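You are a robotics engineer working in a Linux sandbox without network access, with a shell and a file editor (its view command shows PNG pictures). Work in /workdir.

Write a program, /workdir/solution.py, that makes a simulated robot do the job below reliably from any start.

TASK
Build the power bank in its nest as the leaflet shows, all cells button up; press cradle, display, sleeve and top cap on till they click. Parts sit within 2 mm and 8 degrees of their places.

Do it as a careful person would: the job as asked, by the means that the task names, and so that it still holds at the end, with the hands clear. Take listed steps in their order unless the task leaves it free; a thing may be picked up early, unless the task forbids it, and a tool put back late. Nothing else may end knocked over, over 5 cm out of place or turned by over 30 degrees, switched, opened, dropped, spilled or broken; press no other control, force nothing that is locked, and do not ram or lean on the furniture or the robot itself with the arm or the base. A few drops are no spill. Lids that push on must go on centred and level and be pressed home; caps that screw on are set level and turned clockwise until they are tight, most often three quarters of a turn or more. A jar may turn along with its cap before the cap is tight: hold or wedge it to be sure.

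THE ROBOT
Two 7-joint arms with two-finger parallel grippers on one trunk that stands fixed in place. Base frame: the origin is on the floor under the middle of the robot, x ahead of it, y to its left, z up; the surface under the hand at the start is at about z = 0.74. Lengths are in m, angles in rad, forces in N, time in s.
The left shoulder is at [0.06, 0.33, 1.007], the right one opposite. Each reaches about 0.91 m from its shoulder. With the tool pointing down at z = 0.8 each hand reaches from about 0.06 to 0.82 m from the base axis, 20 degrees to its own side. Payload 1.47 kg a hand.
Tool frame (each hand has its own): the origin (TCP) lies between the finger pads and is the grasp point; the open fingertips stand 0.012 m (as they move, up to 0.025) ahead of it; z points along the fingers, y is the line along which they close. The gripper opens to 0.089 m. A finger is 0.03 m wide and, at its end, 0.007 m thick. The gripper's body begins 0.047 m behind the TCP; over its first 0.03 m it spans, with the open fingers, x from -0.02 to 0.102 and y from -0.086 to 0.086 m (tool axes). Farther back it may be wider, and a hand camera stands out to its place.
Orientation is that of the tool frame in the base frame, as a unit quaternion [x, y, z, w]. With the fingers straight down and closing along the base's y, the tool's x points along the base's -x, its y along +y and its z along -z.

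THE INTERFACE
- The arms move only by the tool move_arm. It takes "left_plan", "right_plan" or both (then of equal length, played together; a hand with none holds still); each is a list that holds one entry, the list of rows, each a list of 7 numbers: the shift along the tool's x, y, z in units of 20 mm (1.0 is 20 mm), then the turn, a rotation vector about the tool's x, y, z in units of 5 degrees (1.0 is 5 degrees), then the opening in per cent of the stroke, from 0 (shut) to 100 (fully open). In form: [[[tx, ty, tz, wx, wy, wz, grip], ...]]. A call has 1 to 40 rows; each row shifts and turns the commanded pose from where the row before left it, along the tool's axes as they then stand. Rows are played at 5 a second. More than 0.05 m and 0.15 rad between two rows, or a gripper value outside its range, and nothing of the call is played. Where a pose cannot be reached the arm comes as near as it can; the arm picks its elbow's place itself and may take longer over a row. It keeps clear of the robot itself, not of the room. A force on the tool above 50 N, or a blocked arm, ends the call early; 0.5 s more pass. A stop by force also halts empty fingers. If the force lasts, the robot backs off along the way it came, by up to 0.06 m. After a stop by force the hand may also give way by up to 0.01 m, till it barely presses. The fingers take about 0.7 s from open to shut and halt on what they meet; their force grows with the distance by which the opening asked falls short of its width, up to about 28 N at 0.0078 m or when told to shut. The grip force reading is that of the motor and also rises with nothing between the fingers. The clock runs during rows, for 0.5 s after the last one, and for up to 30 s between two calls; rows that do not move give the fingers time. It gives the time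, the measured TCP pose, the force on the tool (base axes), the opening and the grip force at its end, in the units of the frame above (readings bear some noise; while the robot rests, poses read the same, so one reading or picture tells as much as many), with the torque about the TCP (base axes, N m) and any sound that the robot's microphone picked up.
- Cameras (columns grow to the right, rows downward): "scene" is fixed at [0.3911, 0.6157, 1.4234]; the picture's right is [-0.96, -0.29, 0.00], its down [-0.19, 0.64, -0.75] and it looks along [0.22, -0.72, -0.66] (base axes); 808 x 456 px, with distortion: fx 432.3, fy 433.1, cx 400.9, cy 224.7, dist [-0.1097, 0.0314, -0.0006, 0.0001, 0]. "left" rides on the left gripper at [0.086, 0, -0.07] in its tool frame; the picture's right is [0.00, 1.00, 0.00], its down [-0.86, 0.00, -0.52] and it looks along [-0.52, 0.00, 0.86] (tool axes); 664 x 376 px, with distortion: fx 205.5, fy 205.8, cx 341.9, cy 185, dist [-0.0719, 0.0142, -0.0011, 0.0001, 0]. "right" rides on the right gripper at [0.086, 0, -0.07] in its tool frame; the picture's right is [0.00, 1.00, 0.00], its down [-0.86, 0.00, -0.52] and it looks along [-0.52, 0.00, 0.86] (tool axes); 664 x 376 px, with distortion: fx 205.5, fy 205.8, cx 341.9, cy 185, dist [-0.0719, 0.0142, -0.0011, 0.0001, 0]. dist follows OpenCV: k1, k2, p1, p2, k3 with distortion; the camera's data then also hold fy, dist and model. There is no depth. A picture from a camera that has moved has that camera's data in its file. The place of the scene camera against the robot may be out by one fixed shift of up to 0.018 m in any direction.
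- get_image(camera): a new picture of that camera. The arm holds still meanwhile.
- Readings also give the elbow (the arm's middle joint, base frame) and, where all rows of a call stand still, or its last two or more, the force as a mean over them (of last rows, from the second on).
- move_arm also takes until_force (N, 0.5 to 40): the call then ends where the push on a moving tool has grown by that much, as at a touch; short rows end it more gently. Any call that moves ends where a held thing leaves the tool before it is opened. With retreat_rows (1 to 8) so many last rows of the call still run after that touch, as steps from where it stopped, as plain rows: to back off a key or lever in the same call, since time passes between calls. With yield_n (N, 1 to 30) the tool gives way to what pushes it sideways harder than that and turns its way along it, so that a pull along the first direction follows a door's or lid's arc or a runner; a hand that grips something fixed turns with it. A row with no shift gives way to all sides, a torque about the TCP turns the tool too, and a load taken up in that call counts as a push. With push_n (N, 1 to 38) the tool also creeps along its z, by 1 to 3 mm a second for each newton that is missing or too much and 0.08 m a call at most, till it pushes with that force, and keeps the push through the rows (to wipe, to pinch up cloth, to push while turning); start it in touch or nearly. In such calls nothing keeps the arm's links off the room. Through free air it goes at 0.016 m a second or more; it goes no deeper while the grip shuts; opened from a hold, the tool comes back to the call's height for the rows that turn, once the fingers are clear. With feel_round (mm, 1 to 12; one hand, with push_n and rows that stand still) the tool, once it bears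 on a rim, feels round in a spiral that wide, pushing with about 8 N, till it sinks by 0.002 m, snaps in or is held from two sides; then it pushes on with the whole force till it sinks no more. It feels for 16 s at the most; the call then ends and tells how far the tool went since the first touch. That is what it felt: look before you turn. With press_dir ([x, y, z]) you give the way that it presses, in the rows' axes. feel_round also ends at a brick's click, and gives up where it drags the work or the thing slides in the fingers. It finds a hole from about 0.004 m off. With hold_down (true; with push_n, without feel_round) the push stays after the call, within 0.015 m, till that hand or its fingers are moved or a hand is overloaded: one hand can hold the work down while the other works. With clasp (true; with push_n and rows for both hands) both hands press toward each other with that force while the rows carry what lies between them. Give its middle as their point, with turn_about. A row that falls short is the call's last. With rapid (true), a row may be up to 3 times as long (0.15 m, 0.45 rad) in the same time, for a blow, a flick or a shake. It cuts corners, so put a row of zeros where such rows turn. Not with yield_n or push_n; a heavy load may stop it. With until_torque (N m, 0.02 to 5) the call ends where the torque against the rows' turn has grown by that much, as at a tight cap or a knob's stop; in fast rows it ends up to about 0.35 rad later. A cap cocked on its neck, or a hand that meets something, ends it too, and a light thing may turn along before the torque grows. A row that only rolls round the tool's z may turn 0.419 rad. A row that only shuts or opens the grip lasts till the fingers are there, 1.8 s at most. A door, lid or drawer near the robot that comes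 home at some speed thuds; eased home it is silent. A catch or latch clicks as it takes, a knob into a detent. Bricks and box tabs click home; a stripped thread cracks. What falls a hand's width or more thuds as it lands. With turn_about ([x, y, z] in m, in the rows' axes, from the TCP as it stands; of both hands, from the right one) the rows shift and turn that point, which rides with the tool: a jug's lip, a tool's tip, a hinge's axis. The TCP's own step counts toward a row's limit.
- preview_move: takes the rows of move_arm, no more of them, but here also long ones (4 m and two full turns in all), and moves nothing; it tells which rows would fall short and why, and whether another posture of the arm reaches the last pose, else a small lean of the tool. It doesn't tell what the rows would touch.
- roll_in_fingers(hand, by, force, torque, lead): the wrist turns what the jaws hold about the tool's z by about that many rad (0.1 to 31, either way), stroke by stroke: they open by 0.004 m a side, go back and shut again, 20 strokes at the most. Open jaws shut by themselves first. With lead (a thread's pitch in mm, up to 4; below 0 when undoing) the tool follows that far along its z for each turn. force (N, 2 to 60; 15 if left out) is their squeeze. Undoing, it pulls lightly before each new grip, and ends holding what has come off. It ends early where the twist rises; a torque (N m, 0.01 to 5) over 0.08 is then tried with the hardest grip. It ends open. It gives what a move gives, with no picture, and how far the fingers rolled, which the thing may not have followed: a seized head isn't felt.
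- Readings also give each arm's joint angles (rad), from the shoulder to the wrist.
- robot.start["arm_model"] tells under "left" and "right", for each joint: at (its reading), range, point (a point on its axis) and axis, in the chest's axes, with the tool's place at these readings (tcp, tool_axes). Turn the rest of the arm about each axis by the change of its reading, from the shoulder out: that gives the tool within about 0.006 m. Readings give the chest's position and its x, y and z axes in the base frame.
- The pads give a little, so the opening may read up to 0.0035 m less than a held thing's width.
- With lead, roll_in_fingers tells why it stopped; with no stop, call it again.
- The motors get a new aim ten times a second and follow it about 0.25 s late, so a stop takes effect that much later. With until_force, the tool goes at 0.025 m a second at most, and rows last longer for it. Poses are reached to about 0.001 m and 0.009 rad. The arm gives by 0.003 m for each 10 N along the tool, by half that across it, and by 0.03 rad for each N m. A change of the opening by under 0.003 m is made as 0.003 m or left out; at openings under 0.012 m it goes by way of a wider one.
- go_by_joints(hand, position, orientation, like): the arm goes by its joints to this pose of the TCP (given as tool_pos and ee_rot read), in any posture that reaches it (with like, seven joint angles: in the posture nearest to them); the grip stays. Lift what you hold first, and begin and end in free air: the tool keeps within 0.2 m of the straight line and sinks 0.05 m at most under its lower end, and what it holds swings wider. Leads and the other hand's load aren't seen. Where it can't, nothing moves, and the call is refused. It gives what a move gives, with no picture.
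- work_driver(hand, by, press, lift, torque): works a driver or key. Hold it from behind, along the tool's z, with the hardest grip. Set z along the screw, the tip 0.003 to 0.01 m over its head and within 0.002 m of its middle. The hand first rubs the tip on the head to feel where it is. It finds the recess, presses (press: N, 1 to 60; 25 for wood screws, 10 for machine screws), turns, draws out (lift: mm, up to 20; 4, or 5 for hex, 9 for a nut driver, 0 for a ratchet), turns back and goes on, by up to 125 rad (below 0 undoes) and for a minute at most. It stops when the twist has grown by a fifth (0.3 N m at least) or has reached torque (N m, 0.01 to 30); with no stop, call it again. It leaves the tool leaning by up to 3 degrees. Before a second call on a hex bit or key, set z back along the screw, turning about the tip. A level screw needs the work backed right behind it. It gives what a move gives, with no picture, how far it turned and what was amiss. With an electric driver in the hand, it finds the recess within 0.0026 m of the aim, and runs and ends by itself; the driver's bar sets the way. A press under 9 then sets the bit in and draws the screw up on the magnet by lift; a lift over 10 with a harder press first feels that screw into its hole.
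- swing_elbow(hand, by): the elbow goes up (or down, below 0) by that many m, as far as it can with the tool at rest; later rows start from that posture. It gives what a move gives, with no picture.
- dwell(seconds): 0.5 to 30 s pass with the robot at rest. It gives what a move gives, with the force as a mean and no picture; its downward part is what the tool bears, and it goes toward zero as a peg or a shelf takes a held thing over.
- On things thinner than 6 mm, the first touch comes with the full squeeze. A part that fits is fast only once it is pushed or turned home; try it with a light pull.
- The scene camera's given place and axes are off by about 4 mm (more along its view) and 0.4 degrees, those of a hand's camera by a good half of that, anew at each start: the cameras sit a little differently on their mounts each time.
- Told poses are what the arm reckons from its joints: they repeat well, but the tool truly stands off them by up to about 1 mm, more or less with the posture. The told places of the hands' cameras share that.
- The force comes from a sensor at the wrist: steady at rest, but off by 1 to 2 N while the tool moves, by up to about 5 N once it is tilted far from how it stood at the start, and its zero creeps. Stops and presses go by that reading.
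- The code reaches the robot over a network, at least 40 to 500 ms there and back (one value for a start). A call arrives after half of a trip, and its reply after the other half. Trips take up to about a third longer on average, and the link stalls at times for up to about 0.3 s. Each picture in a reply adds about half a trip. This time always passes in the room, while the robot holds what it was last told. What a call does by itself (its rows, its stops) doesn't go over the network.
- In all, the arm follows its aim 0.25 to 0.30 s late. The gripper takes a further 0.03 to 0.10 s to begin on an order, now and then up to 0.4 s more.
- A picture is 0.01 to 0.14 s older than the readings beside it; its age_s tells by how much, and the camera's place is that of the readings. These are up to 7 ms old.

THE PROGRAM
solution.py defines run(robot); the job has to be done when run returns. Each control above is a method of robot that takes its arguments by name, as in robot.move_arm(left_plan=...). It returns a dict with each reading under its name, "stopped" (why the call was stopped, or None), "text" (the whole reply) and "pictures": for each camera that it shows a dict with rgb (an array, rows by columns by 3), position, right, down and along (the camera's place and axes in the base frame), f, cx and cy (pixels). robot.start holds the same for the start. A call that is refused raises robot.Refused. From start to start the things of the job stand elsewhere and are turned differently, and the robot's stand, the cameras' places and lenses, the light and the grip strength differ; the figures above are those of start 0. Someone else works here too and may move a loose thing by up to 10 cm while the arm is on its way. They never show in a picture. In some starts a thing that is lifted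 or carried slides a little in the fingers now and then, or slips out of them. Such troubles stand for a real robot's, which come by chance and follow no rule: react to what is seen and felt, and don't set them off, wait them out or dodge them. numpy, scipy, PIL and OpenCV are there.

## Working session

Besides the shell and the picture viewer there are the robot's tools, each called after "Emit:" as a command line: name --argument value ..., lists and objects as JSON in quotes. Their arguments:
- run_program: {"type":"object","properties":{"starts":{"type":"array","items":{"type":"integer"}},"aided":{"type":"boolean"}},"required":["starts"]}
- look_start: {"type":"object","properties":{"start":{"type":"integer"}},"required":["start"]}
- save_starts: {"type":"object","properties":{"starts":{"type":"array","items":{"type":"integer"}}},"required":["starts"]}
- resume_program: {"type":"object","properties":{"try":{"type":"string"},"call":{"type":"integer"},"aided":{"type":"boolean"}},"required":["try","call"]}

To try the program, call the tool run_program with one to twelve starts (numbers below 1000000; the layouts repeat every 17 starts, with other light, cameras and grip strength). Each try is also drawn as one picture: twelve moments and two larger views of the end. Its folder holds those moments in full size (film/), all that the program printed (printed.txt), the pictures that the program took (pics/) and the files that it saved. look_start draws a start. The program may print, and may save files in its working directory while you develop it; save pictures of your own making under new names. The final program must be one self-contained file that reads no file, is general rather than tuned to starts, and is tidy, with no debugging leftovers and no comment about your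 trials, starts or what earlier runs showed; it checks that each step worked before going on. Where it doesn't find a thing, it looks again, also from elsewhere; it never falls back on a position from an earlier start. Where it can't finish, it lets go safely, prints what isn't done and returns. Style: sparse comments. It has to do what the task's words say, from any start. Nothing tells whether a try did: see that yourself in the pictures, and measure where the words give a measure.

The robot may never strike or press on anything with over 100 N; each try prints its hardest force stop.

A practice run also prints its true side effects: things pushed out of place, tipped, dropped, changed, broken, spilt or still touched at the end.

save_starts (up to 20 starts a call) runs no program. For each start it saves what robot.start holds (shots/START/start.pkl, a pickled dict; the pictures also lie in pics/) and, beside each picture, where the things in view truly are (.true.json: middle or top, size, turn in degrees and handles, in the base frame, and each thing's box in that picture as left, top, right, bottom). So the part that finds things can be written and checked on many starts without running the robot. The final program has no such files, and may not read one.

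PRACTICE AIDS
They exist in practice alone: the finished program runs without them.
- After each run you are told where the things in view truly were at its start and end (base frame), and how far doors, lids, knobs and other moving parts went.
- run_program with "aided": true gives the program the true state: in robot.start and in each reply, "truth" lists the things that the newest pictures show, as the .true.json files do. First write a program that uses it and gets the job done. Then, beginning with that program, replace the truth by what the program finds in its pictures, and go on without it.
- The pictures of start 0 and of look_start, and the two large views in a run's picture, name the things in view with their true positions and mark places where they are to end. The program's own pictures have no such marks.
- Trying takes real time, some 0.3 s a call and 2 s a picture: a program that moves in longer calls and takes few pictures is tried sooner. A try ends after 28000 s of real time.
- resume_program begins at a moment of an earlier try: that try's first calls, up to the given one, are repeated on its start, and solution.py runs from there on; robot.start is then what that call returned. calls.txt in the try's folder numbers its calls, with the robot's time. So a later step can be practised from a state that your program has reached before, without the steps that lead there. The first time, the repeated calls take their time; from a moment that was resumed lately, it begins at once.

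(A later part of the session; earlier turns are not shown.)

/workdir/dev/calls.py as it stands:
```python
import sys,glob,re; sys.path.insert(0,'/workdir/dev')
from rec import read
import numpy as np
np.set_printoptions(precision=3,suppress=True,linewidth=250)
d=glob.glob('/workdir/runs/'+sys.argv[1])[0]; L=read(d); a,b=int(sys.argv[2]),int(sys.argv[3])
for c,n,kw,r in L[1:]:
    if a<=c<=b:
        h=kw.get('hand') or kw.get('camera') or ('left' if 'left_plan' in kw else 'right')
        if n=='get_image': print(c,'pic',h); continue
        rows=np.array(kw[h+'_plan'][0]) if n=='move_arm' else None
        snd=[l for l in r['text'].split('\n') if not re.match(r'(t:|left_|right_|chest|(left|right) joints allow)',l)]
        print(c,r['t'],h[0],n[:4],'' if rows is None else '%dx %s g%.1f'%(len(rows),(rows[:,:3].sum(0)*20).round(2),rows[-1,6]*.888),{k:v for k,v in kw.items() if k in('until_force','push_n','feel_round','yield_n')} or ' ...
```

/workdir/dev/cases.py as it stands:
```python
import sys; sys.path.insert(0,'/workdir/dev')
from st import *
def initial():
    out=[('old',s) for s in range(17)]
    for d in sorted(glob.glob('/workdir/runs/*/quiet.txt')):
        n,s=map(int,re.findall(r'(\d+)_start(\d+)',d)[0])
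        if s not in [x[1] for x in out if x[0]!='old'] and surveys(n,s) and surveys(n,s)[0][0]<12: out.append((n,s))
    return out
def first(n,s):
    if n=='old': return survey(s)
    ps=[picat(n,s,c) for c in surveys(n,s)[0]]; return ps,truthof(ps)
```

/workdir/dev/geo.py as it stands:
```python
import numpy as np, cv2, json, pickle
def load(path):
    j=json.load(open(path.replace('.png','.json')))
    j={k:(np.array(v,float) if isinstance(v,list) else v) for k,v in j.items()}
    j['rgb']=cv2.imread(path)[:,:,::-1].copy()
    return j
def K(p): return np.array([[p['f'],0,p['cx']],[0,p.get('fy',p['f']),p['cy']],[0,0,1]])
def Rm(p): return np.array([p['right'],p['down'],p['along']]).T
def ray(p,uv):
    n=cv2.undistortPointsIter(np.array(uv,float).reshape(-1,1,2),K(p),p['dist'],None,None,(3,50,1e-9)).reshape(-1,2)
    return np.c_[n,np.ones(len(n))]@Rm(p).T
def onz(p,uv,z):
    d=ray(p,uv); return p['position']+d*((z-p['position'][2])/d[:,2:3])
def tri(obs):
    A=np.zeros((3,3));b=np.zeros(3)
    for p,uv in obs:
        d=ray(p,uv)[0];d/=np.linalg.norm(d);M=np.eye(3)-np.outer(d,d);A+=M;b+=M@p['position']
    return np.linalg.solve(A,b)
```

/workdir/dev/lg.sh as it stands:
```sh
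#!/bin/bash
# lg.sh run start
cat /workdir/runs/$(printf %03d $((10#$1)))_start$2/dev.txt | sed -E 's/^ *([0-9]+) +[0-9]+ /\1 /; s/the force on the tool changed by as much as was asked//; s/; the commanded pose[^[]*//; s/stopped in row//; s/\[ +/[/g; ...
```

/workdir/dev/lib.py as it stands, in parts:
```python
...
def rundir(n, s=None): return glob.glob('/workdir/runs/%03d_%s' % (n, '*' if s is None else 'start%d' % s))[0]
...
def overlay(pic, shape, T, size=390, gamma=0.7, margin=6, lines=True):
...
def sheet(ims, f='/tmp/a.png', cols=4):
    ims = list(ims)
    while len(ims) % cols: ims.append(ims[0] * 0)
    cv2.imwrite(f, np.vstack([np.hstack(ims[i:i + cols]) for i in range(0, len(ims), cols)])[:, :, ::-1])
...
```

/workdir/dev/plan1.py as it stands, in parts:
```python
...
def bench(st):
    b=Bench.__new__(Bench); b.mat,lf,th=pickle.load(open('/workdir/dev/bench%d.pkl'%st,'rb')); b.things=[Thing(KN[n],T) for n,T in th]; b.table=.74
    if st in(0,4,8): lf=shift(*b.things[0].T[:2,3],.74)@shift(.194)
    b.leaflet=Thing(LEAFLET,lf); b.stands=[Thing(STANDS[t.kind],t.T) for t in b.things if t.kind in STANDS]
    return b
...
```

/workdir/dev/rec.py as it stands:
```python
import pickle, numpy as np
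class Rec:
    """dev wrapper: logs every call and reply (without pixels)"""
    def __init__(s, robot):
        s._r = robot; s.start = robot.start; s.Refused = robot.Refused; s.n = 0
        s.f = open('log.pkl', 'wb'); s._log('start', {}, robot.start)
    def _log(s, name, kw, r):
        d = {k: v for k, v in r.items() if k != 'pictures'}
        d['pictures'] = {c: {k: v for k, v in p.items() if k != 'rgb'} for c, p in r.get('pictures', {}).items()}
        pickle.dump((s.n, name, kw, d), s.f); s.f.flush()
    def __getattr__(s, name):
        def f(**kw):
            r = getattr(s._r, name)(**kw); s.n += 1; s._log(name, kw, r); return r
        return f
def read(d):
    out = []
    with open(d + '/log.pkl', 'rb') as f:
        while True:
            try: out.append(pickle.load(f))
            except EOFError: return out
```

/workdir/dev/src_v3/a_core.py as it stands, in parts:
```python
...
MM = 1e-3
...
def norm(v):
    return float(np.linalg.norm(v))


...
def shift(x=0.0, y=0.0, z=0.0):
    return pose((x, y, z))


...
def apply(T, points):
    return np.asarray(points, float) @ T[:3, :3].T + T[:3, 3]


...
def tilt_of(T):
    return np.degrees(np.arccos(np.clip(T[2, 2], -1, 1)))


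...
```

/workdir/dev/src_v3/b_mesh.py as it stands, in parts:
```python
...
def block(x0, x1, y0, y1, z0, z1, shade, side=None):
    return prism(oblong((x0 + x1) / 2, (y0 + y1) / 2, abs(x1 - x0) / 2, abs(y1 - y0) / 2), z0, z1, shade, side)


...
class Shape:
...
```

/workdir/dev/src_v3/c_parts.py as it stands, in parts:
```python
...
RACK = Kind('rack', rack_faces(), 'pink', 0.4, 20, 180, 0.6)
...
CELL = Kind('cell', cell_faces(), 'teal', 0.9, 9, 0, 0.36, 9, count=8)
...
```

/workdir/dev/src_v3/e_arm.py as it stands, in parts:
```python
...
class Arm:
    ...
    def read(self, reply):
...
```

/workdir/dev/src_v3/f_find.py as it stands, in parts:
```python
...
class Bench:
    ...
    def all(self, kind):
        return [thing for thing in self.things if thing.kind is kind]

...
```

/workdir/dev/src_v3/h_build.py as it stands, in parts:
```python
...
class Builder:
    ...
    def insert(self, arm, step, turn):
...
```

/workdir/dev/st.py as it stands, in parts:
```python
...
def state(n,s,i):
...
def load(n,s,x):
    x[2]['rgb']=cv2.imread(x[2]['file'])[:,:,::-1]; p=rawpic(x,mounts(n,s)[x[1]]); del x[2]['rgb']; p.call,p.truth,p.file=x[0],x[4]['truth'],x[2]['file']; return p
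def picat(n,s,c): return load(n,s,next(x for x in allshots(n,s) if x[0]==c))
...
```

```bash
cd /workdir; W=125 dev/lg.sh 17 10 | awk '/STEP 6/{f=1} f' | head -48; for s in 15 0 2; do echo "=== $s"; W=125 dev/lg.sh 17 $s | awk '/STEP 16/{f++} f>=2' | head -30; done
```

```text
153 == STEP 6 cell cpu 37
153 grasp right direct 0.7 [-0. -0. 77.2] 0 18
156 sight cell 0.77 [0.18 -0.51 0.01 0. -0. 0.] [672.86 -211.09 778.45] 0.0 1
158 last look 0.57 [-0.82 -0.69 0.03 0.11 -0.08 0.]
161 gripped 18.0 [-0.19 -0.31 0.19] [0.3 0. 0.2]
165 in hand cell [0.5 0.53 0.53] SLID [-0.1 0.03 1.57 -0.68 -0.12 -0.]
165 track cradle 0.46 [-2.15 -0.59 -0.02 -0.17] [-2.22 -0.53 0.58]
167 in hand cell [0.54 0.54 0.55] [-0.11 0.03 0.01 -0.25 -0.18 0.]
168 lower [1.38 -3.77 48.73] [-0.4 0.5 -10.2]
169 FEEL [-4.72 -9.57 -8.27] [-0.5 2.2 -9.6] 
171 track cradle 0.4 [-1.84 -0.77 -0.02 0.21] [-4.06 -1.31 0.79]
171 inspect cell 0.3 [0.63 -2.52 0.2 3.08 0.83 -0.02]
173 track cradle 0.39 [-0.65 -0.75 -0.01 0.16] [-4.7 -2.07 0.96]
173 inspect cell 0.51 [-0.73 -2.65 9.58 3.69 -0.46 0.02]
175 TOUCH [0.62 -0.13 -1.66] [0.2 0.2 0.3]
175 TROUBLE the cell is not home
202 found charging board hard 0.9 0.0 [609.37 271.81 751.7] 0
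202 found charging board hard 0.79 0.6 [503.29 473.53 758.51] 0
202 == STEP 6 cell cpu 67
202 grasp right STAGE 11.4 [-19.78 5.3 45.08] 30 18
209 sight cell 0.63 [1.76 -0.36 0.11 -0.1 -0.72 -0.] [586.79 -51.21 763.83] 72.3 2
211 last look 0.67 [0.06 -0.08 0.06 -0.42 -0.04 -0.]
213 gripped 18.0 [0.04 -0.03 0.24] [-0.6 -0.7 0.7]
217 in hand cell [0.7 0.7 0.7] [-0.01 -0.07 -0.04 0.26 -0.03 -0.]
219 set down [2.17 -0.01 1.85] [-1.6 0.4 -3.3]
220 == STEP 6 cell cpu 72
220 grasp right direct 0.6 [0. -0. 77.2] 0 18
223 sight cell 0.68 [-2.1 0.46 -0. -0. -0. -0.] [521.93 -156.62 778.43] 0.0 1
225 last look 0.56 [-3.54 0.87 -0.09 -0.05 -0.19 -0.]
225 TROUBLE the cell has moved
252 == STEP 6 cell cpu 89
252 grasp right direct 0.7 [-0. 0. 77.2] 0 18
257 sight cell 0.68 [-1.39 0.4 -0. -0. -0. -0.] [521.9 -156.53 778.43] 0.0 1
259 last look 0.59 [-3.63 -0.43 -0.1 -0.04 -0.24 -0.]
259 TROUBLE the cell has moved
286 == STEP 6 cell cpu 103
286 grasp right direct 0.7 [-0. 0. 77.2] 0 18
291 sight cell 0.68 [-1.26 0.13 -0.01 -0. -0. 0.] [521.94 -156.21 778.43] 0.0 1
293 last look 0.59 [-3.58 0.37 -0.1 0.02 -0.25 0.]
293 TROUBLE the cell has moved
320 == STEP 6 cell cpu 117
320 grasp right direct 0.7 [-0. 0. 77.2] 0 18
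325 sight cell 0.7 [-0.81 0.35 -0.01 0. -0. 0.] [521.25 -156.53 774.67] 0.3 1
327 last look 0.68 [-1.63 0.24 -0.1 -0.12 -0.2 -0.]
329 gripped 18.3 [-0.04 -0.29 -0.38] [0.5 0.2 0.1]
333 in hand cell [0.54 0.6 0.59] SLID [-0.2 0.05 1.83 -0.51 -0.14 -0.]
333 track cradle 0.38 [-0.01 -0.15 -0.02 -0.29] [-4.71 -2.22 0.67]
335 in hand cell [0.58 0.58 0.57] [-0.01 0.02 -0. 0.29 0.24 -0.]
=== 15
351 == STEP 16 sleeve cpu 51
351 grasp right direct 0.9 [-0. 0. 85.05] 0 47
354 sight sleeve 0.51 [-0.1 -0.87 -0.15 -0. 0. -0.31] [555.73 -219.04 786.5] 0.0 1
356 last look 0.58 [-0.52 0.09 -0.16 -0.14 0.45 -0.03]
361 gripped 46.7 [-0.06 -0. 0.21] [-0.2 -0.6 0.5]
365 in hand sleeve [0.49 0.51 0.49] [0.13 -0. 0.11 -0.21 0.3 -0.]
365 track spacer 0.47 [-0.06 0.03 0.01 0.33] [0.16 0.27 0.28]
367 in hand sleeve [0.58 0.59 0.61] [-0.02 -0.04 -0.14 -0.19 0.04 0.05]
368 lower [0.13 0.41 68.63] [-0.5 -0.6 0.1]
369 FEEL [0.23 -1.09 -0.17] [0.5 0.5 3.6] 
370 push [570.3 64. 2.83] 0.5 [-0.1 0.5 8.2] 0 
371 push [570.2 64. 2.83] 0.5 [-0.2 0.8 12.7] 0 
372 push [570.2 64. 2.73] 0.4 [0.8 0.6 17.] 0 
373 push [570.1 63.9 2.63] 0.5 [0. 0.6 21.3] 0 
374 push [570. 63.8 1.43] 0.7 [-0.1 -0.1 23.5] 0 
375 push [569.8 63.7 -1.77] 0.4 [1.7 1.5 24.] 0 
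379 TOUCH [-0.28 -0.46 0.58] [-0.7 -0.4 1.3]
380 push [568.6 63.2 3.18] 0.3 [0.5 0.5 4.5] 0 
381 push [568.8 63.3 2.88] 0.3 [-1.2 -1.1 10.] 0 
382 push [568.6 63.3 2.68] 0.3 [0.1 0.1 12.5] 0 
383 push [568.8 63.5 1.88] 0.2 [-1.1 -1.5 17.8] 0 
384 push [568.5 63.4 1.68] 0.2 [0.2 0.3 20.8] 0 
385 push [568.5 63.4 1.88] 0.2 [0.3 0.3 25.4] 0 
386 push [568.5 63.5 1.58] 0.1 [-0.9 -1.3 30.1] 0 
387 push [568.2 63.4 1.68] 0.5 [-1.2 -1. 34.8] 0 
388 push [568.6 63.5 -0.02] 0.2 [0.8 -0.1 37.] 0 
389 TROUBLE the sleeve is not home
390 TROUBLE the right arm was stopped: 1 (right hand): the held thing left the tool
416 found sleeve hard 0.9 0.0 [569.38 63.86 791.19] 1
416 found sleeve hard 0.42 0.06 [488.43 -322.83 762.85] 90
=== 0
331 == STEP 16 sleeve cpu 45
331 grasp left STAGE 43.1 [42.9 5.69 93.34] 45 2
338 sight sleeve 0.72 [-43.28 -2.94 41.1 -1.1 89.96 -1.34] [503.02 -88.96 768.82] 90.2 2
338 == STEP 16 sleeve cpu 46
338 grasp right STAGE 42.7 [42.9 5.69 93.34] 45 2
345 sight sleeve 0.61 [0.05 0.06 -0.12 0.59 -0.95 2.8] [503.49 -88.54 768.55] 90.6 2
347 last look 0.62 [0.29 0.16 -0.7 0.28 -0.13 -0.18]
349 gripped 2.0 [0.43 -0.64 -2.24] [-3. 1.3 2.7]
350 >>> REFUSED go_by_joints it found no way there; nothing moved
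353 in hand sleeve [0.57 0.57 0.57] [0.48 0.27 -0.08 -0.24 0.09 -0.29]
355 set down [-0.68 -0.24 0.04] [1. -1. 0.4]
356 == STEP 16 sleeve cpu 47
356 grasp right direct 0.6 [-0. 0. 85.05] 0 47
359 sight sleeve 0.51 [-0.32 -1.49 -0.22 -0. 0. -0.02] [595.3 -176.55 787.12] 0.0 1
361 last look 0.55 [0.71 -0.18 0.14 -0.08 0. 0.01]
363 gripped 46.8 [0.06 0.2 -0.01] [-1.1 0.1 -0.7]
367 in hand sleeve [0.52 0.53 0.53] [0.12 -0.02 0.17 0.33 0.26 -0.11]
367 track spacer 0.45 [-0.52 -0.11 -0. 0.22] [0.07 1.55 1.]
369 in hand sleeve [0.6 0.6 0.6] [-0.04 0. 0.02 -0.14 0.08 -0.01]
370 lower [0.1 -0.38 68.11] [-1.2 0.3 -0.9]
371 FEEL [-0.3 0.02 -0.09] [-2.5 -0.3 4.8] 
372 push [621. -34.7 2.81] 0.4 [-3.9 -1. 9.2] 0 
373 push [620.7 -34.7 2.81] 0.4 [-2.2 -0.5 12.1] 0 
374 push [620.7 -34.7 2.71] 0.4 [-0.1 1.2 16.3] 0 
375 push [620.7 -34.6 2.61] 0.4 [-2.4 -0.7 21.9] 0 
376 push [620.6 -34.6 0.31] 0.5 [0.1 0.4 23.1] 0 
377 push [620.7 -34.6 -3.29] 0.2 [1.2 1.1 23.1] 0 
381 TOUCH [-0.19 0.45 -0.1] [-1.3 0.2 0.8]
382 push [620. -34.2 2.9] 0.3 [0.1 0.8 4.6] 0 
383 push [619.8 -34. 2.9] 0.0 [-0.1 1.5 8.5] 0 
=== 2
392 == STEP 16 sleeve cpu 58
392 grasp right direct 1.0 [-0. 0. 85.05] 0 47
395 sight sleeve 0.5 [0.65 0.28 -0.09 0. -0. -0.32] [516.71 -258.22 787.22] 0.0 1
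397 last look 0.62 [-0.8 0.22 -0.24 0.02 0.27 0.26]
399 gripped 46.7 [-0.48 0.3 -0.34] [0.4 0.1 -0.1]
403 in hand sleeve [0.52 0.52 0.53] [0.19 0.03 0.17 -0.33 0.22 -0.2]
403 track spacer 0.46 [0.21 -0.34 -0.01 -0.09] [0.52 -0.51 0.21]
405 in hand sleeve [0.63 0.62 0.63] [-0.04 -0.01 0.01 -0.03 0.07 0.03]
406 lower [-0.08 -0.28 0.02] [0.7 -0.1 0.3]
407 push [569.4 13.8 2.92] 0.3 [1.2 -0.3 4.6] 0 
408 push [569.5 13.8 2.92] 0.3 [-0.7 -1.1 10.1] 0 
409 push [569.5 13.8 2.92] 0.3 [-0.2 -0.3 14.2] 0 
410 push [569.5 13.9 2.92] 0.3 [0. -0.9 18.2] 0 
411 push [569.4 13.8 2.52] 0.2 [1.2 0.2 21.9] 0 
412 push [569.6 13.9 -0.78] 0.2 [0.3 -0.4 23.5] 0 
416 TOUCH [-0.71 -0.17 0.22] [0.6 0.3 0.4]
417 push [568.7 14.2 3.02] 0.2 [0.4 0.8 4.2] 0 
418 push [568.7 14.3 2.72] 0.2 [-0.8 -0.5 9.9] 0 
419 push [568.4 14.3 2.32] 0.2 [0.6 1. 12.2] 0 
420 push [568.4 14.4 2.12] 0.4 [-0.1 -0.6 17.8] 0 
421 push [568.4 14.4 1.82] 0.2 [-0.5 -0.1 22.] 0 
422 push [568.1 14.3 1.72] 0.4 [-1.5 -1.4 27.] 0 
423 push [565.1 14.3 1.22] 0.6 [0.5 -0.5 3.1] 0 1 (right hand): the held thing left the tool
424 TROUBLE the sleeve is not home
451 found sleeve hard 0.9 0.0 [569.51 14.47 792.93] 1
451 found sleeve hard 0.4 0.13 [817.04 191.85 763.51] 90
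451 found sleeve hard 0.37 0.08 [678.79 -362.72 773.72] 90
451 found sleeve hard 0.36 0.11 [366.11 108.85 763.51] 90
451 found sleeve hard 0.31 0.06 [486.75 -365.15 770.94] 88
451 found sleeve hard 0.3 0.43 [815.14 -134.53 763.51] 90
```

View /workdir/runs/017_start10/film.png

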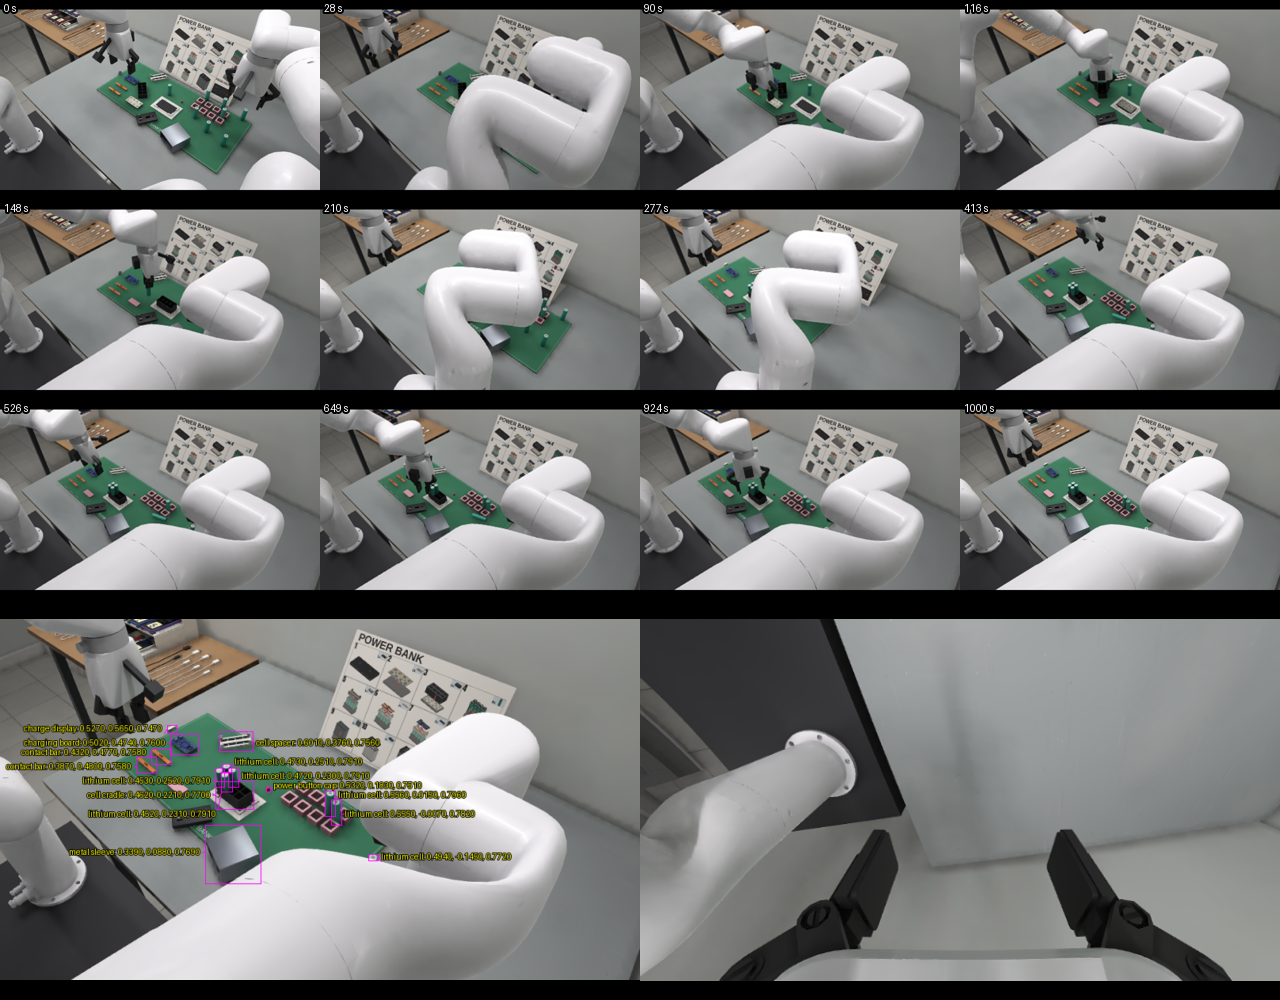

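```bash
cd /workdir && python3 dev/calls.py 017_start10 159 170 | cut -c1-200; cat > /tmp/t1.py <<'EOF'
import sys; sys.path.insert(0,'/workdir/dev')
from cases import *
ims=[]
mid=(.673,-.21,.765)
ps=first(17,10)[0]; ps.sort(key=lambda p:norm(p.frame[:3,3]-mid))
for p in ps[:2]+[picat(17,10,156),picat(17,10,158)]: ims.append(overlay(p,Shape(block(-45,45,-45,45,-15,45,'a')),shift(*mid),lines=False,gamma=.8))
sheet(ims)
B=state(17,10,153); R=B.bench.all(RACK)[0]
for t in B.bench.all(CELL): print(apply(inv(R.T),t.middle)/MM, tilt_of(t.T))
for s in range(17):
    mat,lf,th=pickle.load(open('/workdir/dev/bench%d.pkl'%s,'rb')); R=next(T for n,T in th if n=='rack')
    print(s,[tuple((apply(inv(R),T[:3,3])/MM).round()[:2].tolist()) for n,T in th if n=='cell' and (np.abs(apply(inv(R),T[:3,3])[:2])<(.09,.05)).all()])
EOF
python3 /tmp/t1.py
```

```text
159 245.5 r move 5x [ 0.    0.   19.79] g29.4 {'until_force': 5} [ 672.5 -211.1  822.5] [0.4, 0.0, 0.1] w28.7  
160 246.4 r move 1x [ 0.    0.   -0.34] g29.4  [ 672.5 -211.1  822.8] [0.3, 0.1, 0.1] w28.7  
161 247.7 r move 2x [0. 0. 0.] g9.4  [ 672.5 -211.   822.8] [0.3, 0.0, 0.2] w18.0  
162 249.1 r move 4x [  0.     0.   -97.37] g9.4  [ 669.6 -209.1  915.1] [-0.8, 2.5, -11.7] w18.8  
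163 250.5 r go_b   [561.5 -51.7 920.1] [1.5, -3.0, -9.0] w18.0  
164 251.4 r move 1x [0. 0. 0.] g9.4  [561.4 -51.6 920. ] [1.2, -3.0, -8.8] w18.0  
165 pic right
166 253.3 r move 4x [56.18 -0.23 14.76] g9.4  [561.3   4.  906.1] [1.6, -4.0, -8.5] w18.0  
167 pic right
168 256.7 r move 23x [-0.26  0.98 55.98] g9.4 {'until_force': 3} [561.5   2.4 885.7] [-0.4, 0.5, -10.2] w18.0  stopped in row 12 (right hand): the force on the tool changed by as much as was asked; th
169 277.0 r move 2x [0. 0. 0.] g9.4 {'push_n': 4, 'feel_round': 2.5} [555.4  -3.4 828.7] [-0.5, 2.2, -9.6] w18.0  the right tool went since the first touch: [-0.0084, -0.0024, 0.0008]
170 278.8 r move 5x [  0.08  -0.38 -39.45] g22.0  [556.4  -4.2 869.9] [0.0, -0.1, 0.2] w22.0  
[173.304  92.173  45.25 ] 0.0
[193.703  92.392  45.25 ] 0.0
[193.484 112.79   45.25 ] 0.0
[-132.03   114.204   32.65 ] 0.0
[-32.471 -58.203  32.65 ] 0.0
[-62.084   0.324  32.65 ] 1.7075472925031877e-06
[-132.208  -57.757   32.65 ] 8.537736462515939e-07
[173.085 112.571  45.25 ] 0.0
0 [(-26.0, 48.0)]
1 []
2 []
3 []
4 []
5 []
6 []
7 []
8 [(-63.0, 23.0)]
9 [(-48.0, 47.0)]
10 [(-62.0, 0.0)]
11 []
12 []
13 []
14 []
15 []
16 []
```

View /tmp/a.png

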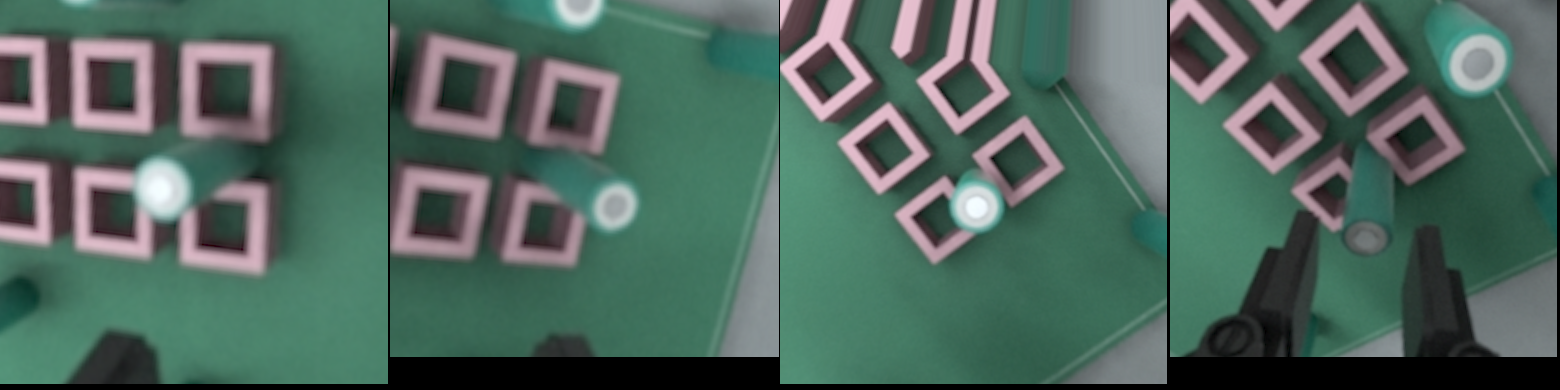

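```bash
cd /workdir && cat > dev/clicks.py <<'EOF'
import sys,glob,re
for n in sys.argv[1:]:
  for d in sorted(glob.glob('/workdir/runs/%03d_*'%int(n)),key=lambda d:int(d.split('start')[1])):
    out=[]; kind=''; prev=0; mx={}
    for l in open(d+'/dev.txt'):
        if 'STEP' in l: kind=l.split(' cpu')[0].split()[-1]; prev=0
        if 'TOUCH' in l: kind=kind.rstrip('*')+'*'
        if ' push ' in l:
            f=float(re.findall(r'\[([^\]]*)\]',l)[1].split()[2]); c=l.split(']')[2].split()[0]; mx[kind]=max(mx.get(kind,0),f)
            if c!='0': out.append('%s %.0f-%.0f'%(kind,prev,f)); del mx[kind]
            prev=f
    print(d.split('/')[-1],' | '.join(out),' NO:',mx)
EOF
python3 dev/clicks.py 15 17; for s in 0 3; do echo "=== $s"; W=125 dev/lg.sh 17 $s | grep -A12 TOUCH | tail -13; done;  echo === 8; W=125 dev/lg.sh 17 8 | awk '/STEP 17/{f++} f>=1' | head -44
```

```text
015_start0   NO: {}
015_start1 cradle 19-24  NO: {}
015_start2 cradle 18-24  NO: {}
015_start3   NO: {}
015_start4   NO: {}
015_start5   NO: {}
015_start6   NO: {}
015_start7 cradle 20-25  NO: {}
015_start8   NO: {}
015_start9 cradle 28-31 | display 10-14 | sleeve 14-19 | cap 19-22  NO: {}
015_start10   NO: {}
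015_start11   NO: {}
017_start0 cradle 21-25 | display 4-7  NO: {'sleeve': 23.1, 'sleeve*': 28.4}
017_start2 cradle 24-28 | display 5-8  NO: {'sleeve': 23.5, 'sleeve*': 27.0}
017_start3 cradle 25-29 | display 6-11  NO: {'sleeve': 22.7, 'sleeve*': 39.8}
017_start4 cradle 20-24  NO: {}
017_start5 cradle 20-23 | display 10-13  NO: {}
017_start8 cradle 22-26 | display 10-13 | sleeve 18-20  NO: {'cap': 39.1, 'cap*': 41.7}
017_start10 cradle 24-27  NO: {}
017_start12 cradle 25-27 | display 5-9 | sleeve 15-18 | cap 10-13  NO: {}
017_start13 cradle 16-21 | display 9-11 | sleeve 24-26 | cap 22-26  NO: {}
017_start14 cradle 23-26  NO: {'display': 2.8, 'display*': 0}
017_start15 cradle 21-24 | display 10-13  NO: {'sleeve': 24.0, 'sleeve*': 37.0}
017_start16 cradle 28-28 | display 5-11  NO: {}
=== 0
381 TOUCH [-0.19 0.45 -0.1] [-1.3 0.2 0.8]
382 push [620. -34.2 2.9] 0.3 [0.1 0.8 4.6] 0 
383 push [619.8 -34. 2.9] 0.0 [-0.1 1.5 8.5] 0 
384 push [619.8 -33.9 2.8] 0.2 [-1.3 0.7 14.1] 0 
385 push [619.5 -34.1 2.3] 0.1 [-1.4 0.7 17.4] 0 
386 push [619.6 -34. 2.3] 0.2 [-1.8 -0.2 21.8] 0 
387 push [619.1 -33.9 1.9] 0.3 [-5.4 -1.9 28.4] 0 
388 push [615.7 -33.8 1.] 0.6 [-1.8 -1.2 5.2] 0 1 (right hand): the held thing left the tool
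389 TROUBLE the sleeve is not home
416 found sleeve hard 0.9 0.0 [620.63 -34.14 787.34] 0
416 found sleeve hard 0.36 0.04 [754.67 347.45 767.] 91
416 found sleeve hard 0.32 0.05 [825.7 282.89 763.54] 90
416 found sleeve hard 0.32 0.05 [656.06 349.41 768.22] 90
=== 3
714 TOUCH [0.52 1. 0.33] [1.1 0.3 0.4]
715 push [571.1 -35. 3.23] 0.2 [0.9 0.5 4.9] 0 
716 push [571.3 -35. 2.93] 0.0 [1. 0.7 9.7] 0 
717 push [571.1 -35. 2.83] 0.1 [0.3 -0.3 13.9] 0 
718 push [571. -34.9 2.23] 0.0 [-0.2 -0.4 20.] 0 
719 push [570.9 -34.9 2.33] 0.2 [-0.3 0.1 23.4] 0 
720 push [570.9 -34.9 2.13] 0.3 [-0.4 0.1 28.6] 0 
721 push [570.5 -34.9 1.93] 0.3 [0.4 0.4 31.9] 0 
722 push [570.9 -34.8 1.73] 0.2 [-0.7 -0.6 37.4] 0 
723 push [570.4 -34.7 -0.77] 0.6 [0.4 -0.1 39.8] 0 
724 TROUBLE the sleeve is not home
751 found sleeve hard 0.9 0.0 [570.68 -35.9 793.13] 1
751 found sleeve hard 0.32 0.21 [809.01 146.51 762.9] 90
=== 8
399 == STEP 17 top cap cpu 59
399 grasp right direct 1.7 [-0. 0. 29.05] 0 47
404 sight top cap 0.51 [0.44 -0.35 0.77 -1.11 -0.08 -0.29] [497.99 -7.82 754.52] 1.1 2
406 last look 0.44 [-0.65 0.65 -0.19 -0.05 0.69 0.08]
408 gripped 46.8 [-0.17 -0.36 -0.21] [-0.5 0.4 0.6]
412 in hand top cap [0.51 0.53 0.53] [0.8 0.06 0.23 0.02 0.98 0.15]
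412 track sleeve 0.54 [0. -3.85 -0.01 -0.42] [0.27 -4.42 0.06]
414 in hand top cap [0.46 0.46 0.46] [0.58 0.02 0.03 0.05 -0.44 0.02]
415 lower [0.31 0.65 1.8] [-0.3 0.3 0.3]
416 push [616.1 -34.5 4.5] 0.1 [-1. 0.4 4.8] 0 
417 push [615.9 -34.6 4.4] 0.2 [0.7 0.8 7.7] 0 
418 push [616. -34.6 4.4] 0.2 [0.4 0.5 12.6] 0 
419 push [615.9 -34.6 4.4] 0.2 [-0.2 1.1 17.6] 0 
420 push [616. -34.6 4.3] 0.2 [-0.9 0.4 22.1] 0 
421 push [615.7 -34.4 3.9] 0.4 [-1.8 -0.1 27.1] 0 
422 push [615.8 -34.6 2.] 0.5 [0.2 0.7 28.7] 0 
423 push [615.9 -34.4 -0.3] 0.8 [0.9 0.6 30.2] 0 
427 TOUCH [0.24 -0.15 0.29] [-0.2 0.2 0.9]
428 push [616.4 -33.1 3.19] 0.3 [1.4 0.7 4.4] 0 
429 push [616.6 -33. 3.09] 0.2 [-0.8 -0.3 10.] 0 
430 push [616.5 -32.9 2.99] 0.3 [0. 0.4 14.] 0 
431 push [616.4 -32.9 2.89] 0.3 [-0.3 0. 17.7] 0 
432 push [616.4 -32.9 2.79] 0.4 [-0.6 -0.5 22.5] 0 
433 push [616.4 -32.8 2.69] 0.6 [0.5 1. 26.4] 0 
434 push [616.6 -32.8 2.59] 0.6 [-2.3 -0.9 32.1] 0 
435 push [616.6 -32.7 2.59] 0.6 [-1.3 -0.9 36.3] 0 
436 push [616.4 -32.7 2.49] 1.0 [-0.6 0.3 40.3] 0 
437 push [616.9 -32.7 3.19] 0.9 [-1.6 -0.5 3.4] 0 1 (right hand): the arm was blocked
438 TROUBLE the top cap is not home
439 >>> heard: snap
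465 == STEP 17 top cap cpu 64
465 grasp right direct 1.6 [-0. 0. 29.05] 0 47
470 sight top cap 0.38 [0.19 -0.74 0.02 0. -0. -0.32] [616.62 -33.79 841.98] 0.2 1
472 last look 0.47 [0.06 0.54 0.09 -0.01 0.13 0.14]
474 gripped 46.8 [0.33 0.14 -0.25] [0.5 0.7 0.5]
476 in hand top cap [0.46 0.46 0.46] [-0.02 0.07 0.02 -0.12 0.36 -0.08]
476 track sleeve 0.54 [0.2 -1.2 -0.07 -0.28] [0.47 -5.62 -0.22]
478 in hand top cap [0.46 0.46 0.47] [0.03 0.02 -0.02 -0.05 0.02 0.03]
479 lower [0.75 0.24 4.33] [0.6 0.8 -4.8]
480 FEEL [3.15 1.44 1.13] [0.6 -3.5 0.9] 
481 push [617.6 -32.1 3.83] 1.8 [-0.2 -3.2 5.5] 0 
482 push [616.9 -32.1 3.43] 1.4 [0. -3.7 9.9] 0 
483 push [616.7 -32.4 3.23] 1.4 [0.7 -2.5 13.4] 0 
484 push [616.8 -32.4 3.03] 1.6 [0.3 -1.7 17.5] 0 
```

```bash
cd /workdir && python3 - <<'EOF'
import sys; sys.path.insert(0,'/workdir/dev')
from st import *
for n,s in [(17,s) for s in (12,13,8,15,0,2,3,5)]+[(15,9)]:
    T=[t for c,name,kw,r in read(rundir(n,s)) for t in r.get('truth',[]) if t['name']=='metal sleeve']
    print(n,s,[{k:t[k] for k in ('yaw','tilt')} for t in (T[0],T[-1])])
print(T[0],T[-1])
EOF
python3 dev/calls.py 017_start15 379 390 | cut -c1-130;  python3 dev/calls.py 017_start0 386 389 | cut -c1-130; ls pics; cat dev/leaf.py | head -30
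```

```text
379 617.0 r move 15x [ 0.    0.   29.83] g39.0 {'until_force': 3} [569.1  63.4 862. ] [-0.7, -0.4, 1.3] w38.7  stopped in row 14 (
380 617.8 r move 1x [-0.73 -1.    4.  ] g39.0  [568.6  63.2 861.6] [0.5, 0.5, 4.5] w38.7  
381 618.6 r move 1x [-0.5  -0.69  4.  ] g39.0  [568.8  63.3 861.3] [-1.2, -1.1, 10.0] w39.3  
382 619.4 r move 1x [-0.89 -1.1   4.01] g39.0  [568.6  63.3 861.1] [0.1, 0.1, 12.5] w39.5  
383 621.2 r move 1x [-0.58 -0.76  4.01] g39.0  [568.8  63.5 860.3] [-1.1, -1.5, 17.8] w39.3  
384 622.0 r move 1x [-0.97 -1.05  4.02] g39.0  [568.5  63.4 860.1] [0.2, 0.3, 20.8] w39.3  
385 623.4 r move 1x [-0.51 -0.71  4.02] g39.0  [568.5  63.4 860.3] [0.3, 0.3, 25.4] w36.7  
386 624.2 r move 1x [-0.5  -0.67  4.02] g39.0  [568.5  63.5 860. ] [-0.9, -1.3, 30.1] w36.7  
387 625.0 r move 1x [-0.89 -0.96  4.04] g39.0  [568.2  63.4 860.1] [-1.2, -1.0, 34.8] w37.5  
388 626.5 r move 1x [-0.8  -1.02  4.04] g39.0  [568.6  63.5 858.4] [0.8, -0.1, 37.0] w44.5  
389 627.7 r move 3x [  5.86   7.08 -32.62] g39.0  [569.1  63.2 861.8] [-0.4, -1.0, 4.6] w35.5  
390 628.7 r move 1x [ -0.     0.08 -28.87] g39.0  [567.9  63.3 887.7] [-0.4, -0.5, 0.5] w38.7  stopped in row 1 (right hand): the 
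386 695.0 r move 1x [-0.41 -1.23  4.02] g39.0  [619.6 -34.  861.4] [-1.8, -0.2, 21.8] w36.0  
387 696.1 r move 1x [-0.62 -1.32  4.03] g39.0  [619.1 -33.9 861. ] [-5.4, -1.9, 28.4] w36.8  
388 697.4 r move 1x [-1.04 -2.2   4.06] g39.0  [615.7 -33.8 860.1] [-1.8, -1.2, 5.2] w35.6  stopped in row 1 (right hand): the hel
389 698.5 r move 1x [0. 0. 0.] g39.0  [616.1 -33.8 859.7] [-0.9, -0.1, 3.3] w39.2  
from geo import *
import glob
def proj(p,X):
    c=(X-p['position'])@Rm(p)
    uv,_=cv2.projectPoints(c.reshape(-1,3),np.zeros(3),np.zeros(3),K(p),p['dist'])
    return uv.reshape(X.shape[:-1]+(2,))
fs=sorted(glob.glob('../runs/003_start2/pics/*.png'))[3:15]
o=np.array([0.763,0.225,0.745]); up=np.array([0.14,0,0.26]); u=up/np.linalg.norm(up)
cols=[0,1,3,2]; T={}
for i,f in enumerate(fs):
    c=cols[i//3]; fr=(0.74,0.46,0.17)[i%3]
    p=load(f); ctr=o+up*fr+[0,-0.06-c*0.1,0]
    a,b=np.meshgrid(np.linspace(-.06,.06,720),np.linspace(-.05,.05,600))
    X=ctr+a[...,None]*np.array([0,-1,0])-b[...,None]*u
    uv=proj(p,X).astype(np.float32)
    T[(i%3,c)]=cv2.remap(p['rgb'],uv[...,0],uv[...,1],cv2.INTER_CUBIC)[:,:,::-1]
for r in range(3):
    cv2.imwrite(f'/tmp/leaf{r}.png',np.vstack([np.hstack([T[(r,0)],T[(r,1)]]),np.hstack([T[(r,2)],T[(r,3)]])]))Traceback (most recent call last):
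  File "<stdin>", line 5, in <module>
IndexError: list index out of range
```

```bash
cd /workdir && python3 - <<'EOF'
import sys; sys.path.insert(0,'/workdir/dev')
from st import *
names=set()
for n,s in [(17,s) for s in (12,13,8,15,0,2,3,5)]+[(15,9)]:
    L=read(rundir(n,s)); T=[t for c,name,kw,r in L for t in r.get('truth',[]) if 'sleeve' in t['name']]
    names|={t['name'] for c,name,kw,r in L for t in r.get('truth',[])}
    print(n,s,[{k:t[k] for k in ('yaw','tilt')} for t in T[:1]+T[-1:]])
    if T: TT=T
print(names); print(TT[0],TT[-1])
EOF
for s in 12 13 8 15 0 2 3; do echo "== $s"; W=125 dev/lg.sh 17 $s | grep -E "sight sleeve|STAGE" | tail -5; done; cd dev; python3 leaf.py
```

```text
17 12 []
17 13 [{'yaw': 85.0, 'tilt': 85}, {'yaw': -90.0, 'tilt': 0}]
17 8 [{'yaw': 57.0, 'tilt': 90}, {'yaw': -89.0, 'tilt': 0}]
17 15 []
17 0 []
17 2 []
17 3 [{'yaw': -139.0, 'tilt': 90}, {'yaw': -139.0, 'tilt': 90}]
17 5 [{'yaw': -14.0, 'tilt': 90}, {'yaw': -14.0, 'tilt': 90}]
15 9 [{'yaw': 2.0, 'tilt': 90}, {'yaw': -90.0, 'tilt': 0}]
{'cell spacer', 'contact bar', 'lithium cell', 'metal sleeve', 'power bank base', 'power button cap', 'contact plate', 'cell cradle', 'charging board', 'top cap', 'charge display'}
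{'name': 'metal sleeve', 'centre': [0.508, -0.149, 0.769], 'size': [0.088, 0.047, 0.082], 'yaw': 2.0, 'tilt': 90, 'foot_top_z': [0.746, 0.793]} {'name': 'metal sleeve', 'centre': [0.571, -0.035, 0.797], 'size': [0.088, 0.047, 0.082], 'yaw': -90.0, 'tilt': 0, 'foot_top_z': [0.756, 0.838]}
== 12
208 grasp right STAGE 5.7 [-22.68 0. 31.11] 20 18
225 grasp right STAGE 14.0 [-22.01 0. 69.24] 45 18
370 grasp right STAGE 43.1 [-42.9 8.34 95.99] 45 2
377 sight sleeve 0.73 [1.51 -0.08 -0.23 -0. -0.56 0.] [370.93 -22.78 763.35] 90.0 2
394 sight sleeve 0.7 [0.78 -0.61 -0.21 -0. -0. 0.74] [556.3 -270.55 787.03] 0.0 1
== 13
327 grasp right STAGE 43.1 [-42.9 8.34 95.99] 41 2
333 sight sleeve 0.77 [-0.42 -0.63 -0.57 -0.36 0.42 0.77] [456.19 -185.36 766.73] 85.5 2
347 sight sleeve 0.72 [0.47 -0.39 -0.45 0. 0. -0.01] [606.54 -226.97 786.54] 0.0 1
== 8
355 grasp right STAGE 43.5 [42.9 8.34 95.99] 45 2
361 sight sleeve 0.72 [-0.05 -0.43 2.1 -1.42 -0.63 2.66] [505.95 -145.22 771.04] 88.6 2
378 sight sleeve 0.55 [0.35 -0.6 -0.29 -0. 0. -0.85] [545.74 -257.57 787.97] 0.0 1
== 15
330 grasp right STAGE 43.2 [42.9 8.34 95.99] 45 2
337 sight sleeve 0.72 [1.62 -0.9 -0.81 0.67 -0.53 2.06] [476.13 17.98 767.47] 90.7 2
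354 sight sleeve 0.51 [-0.1 -0.87 -0.15 -0. 0. -0.31] [555.73 -219.04 786.5] 0.0 1
== 0
331 grasp left STAGE 43.1 [42.9 5.69 93.34] 45 2
338 sight sleeve 0.72 [-43.28 -2.94 41.1 -1.1 89.96 -1.34] [503.02 -88.96 768.82] 90.2 2
338 grasp right STAGE 42.7 [42.9 5.69 93.34] 45 2
345 sight sleeve 0.61 [0.05 0.06 -0.12 0.59 -0.95 2.8] [503.49 -88.54 768.55] 90.6 2
359 sight sleeve 0.51 [-0.32 -1.49 -0.22 -0. 0. -0.02] [595.3 -176.55 787.12] 0.0 1
== 2
371 grasp right STAGE 43.8 [42.9 8.34 95.99] 45 2
378 sight sleeve 0.76 [0.57 -1.04 -0.47 0.43 -0.5 2.29] [455.48 -214.95 768.16] 90.4 2
395 sight sleeve 0.5 [0.65 0.28 -0.09 0. -0. -0.32] [516.71 -258.22 787.22] 0.0 1
== 3
668 grasp right STAGE 43.1 [42.9 8.34 95.99] 45 2
675 sight sleeve 0.7 [-3.38 -0.12 -0.15 -0. -0.08 0.] [513.29 -205.61 768.78] 90.0 2
689 sight sleeve 0.56 [-0.38 -0.79 -0.06 -0. -0. 0.14] [515.65 -307.19 786.64] 0.0 1
783 grasp left STAGE 10.4 [-8.76 23.63 41.] 30 82
788 sight sleeve 0.45 [-0.01 -0.16 0.81 -0.47 0. 0.] [788.58 145.93 783.36] 90.0 1
```

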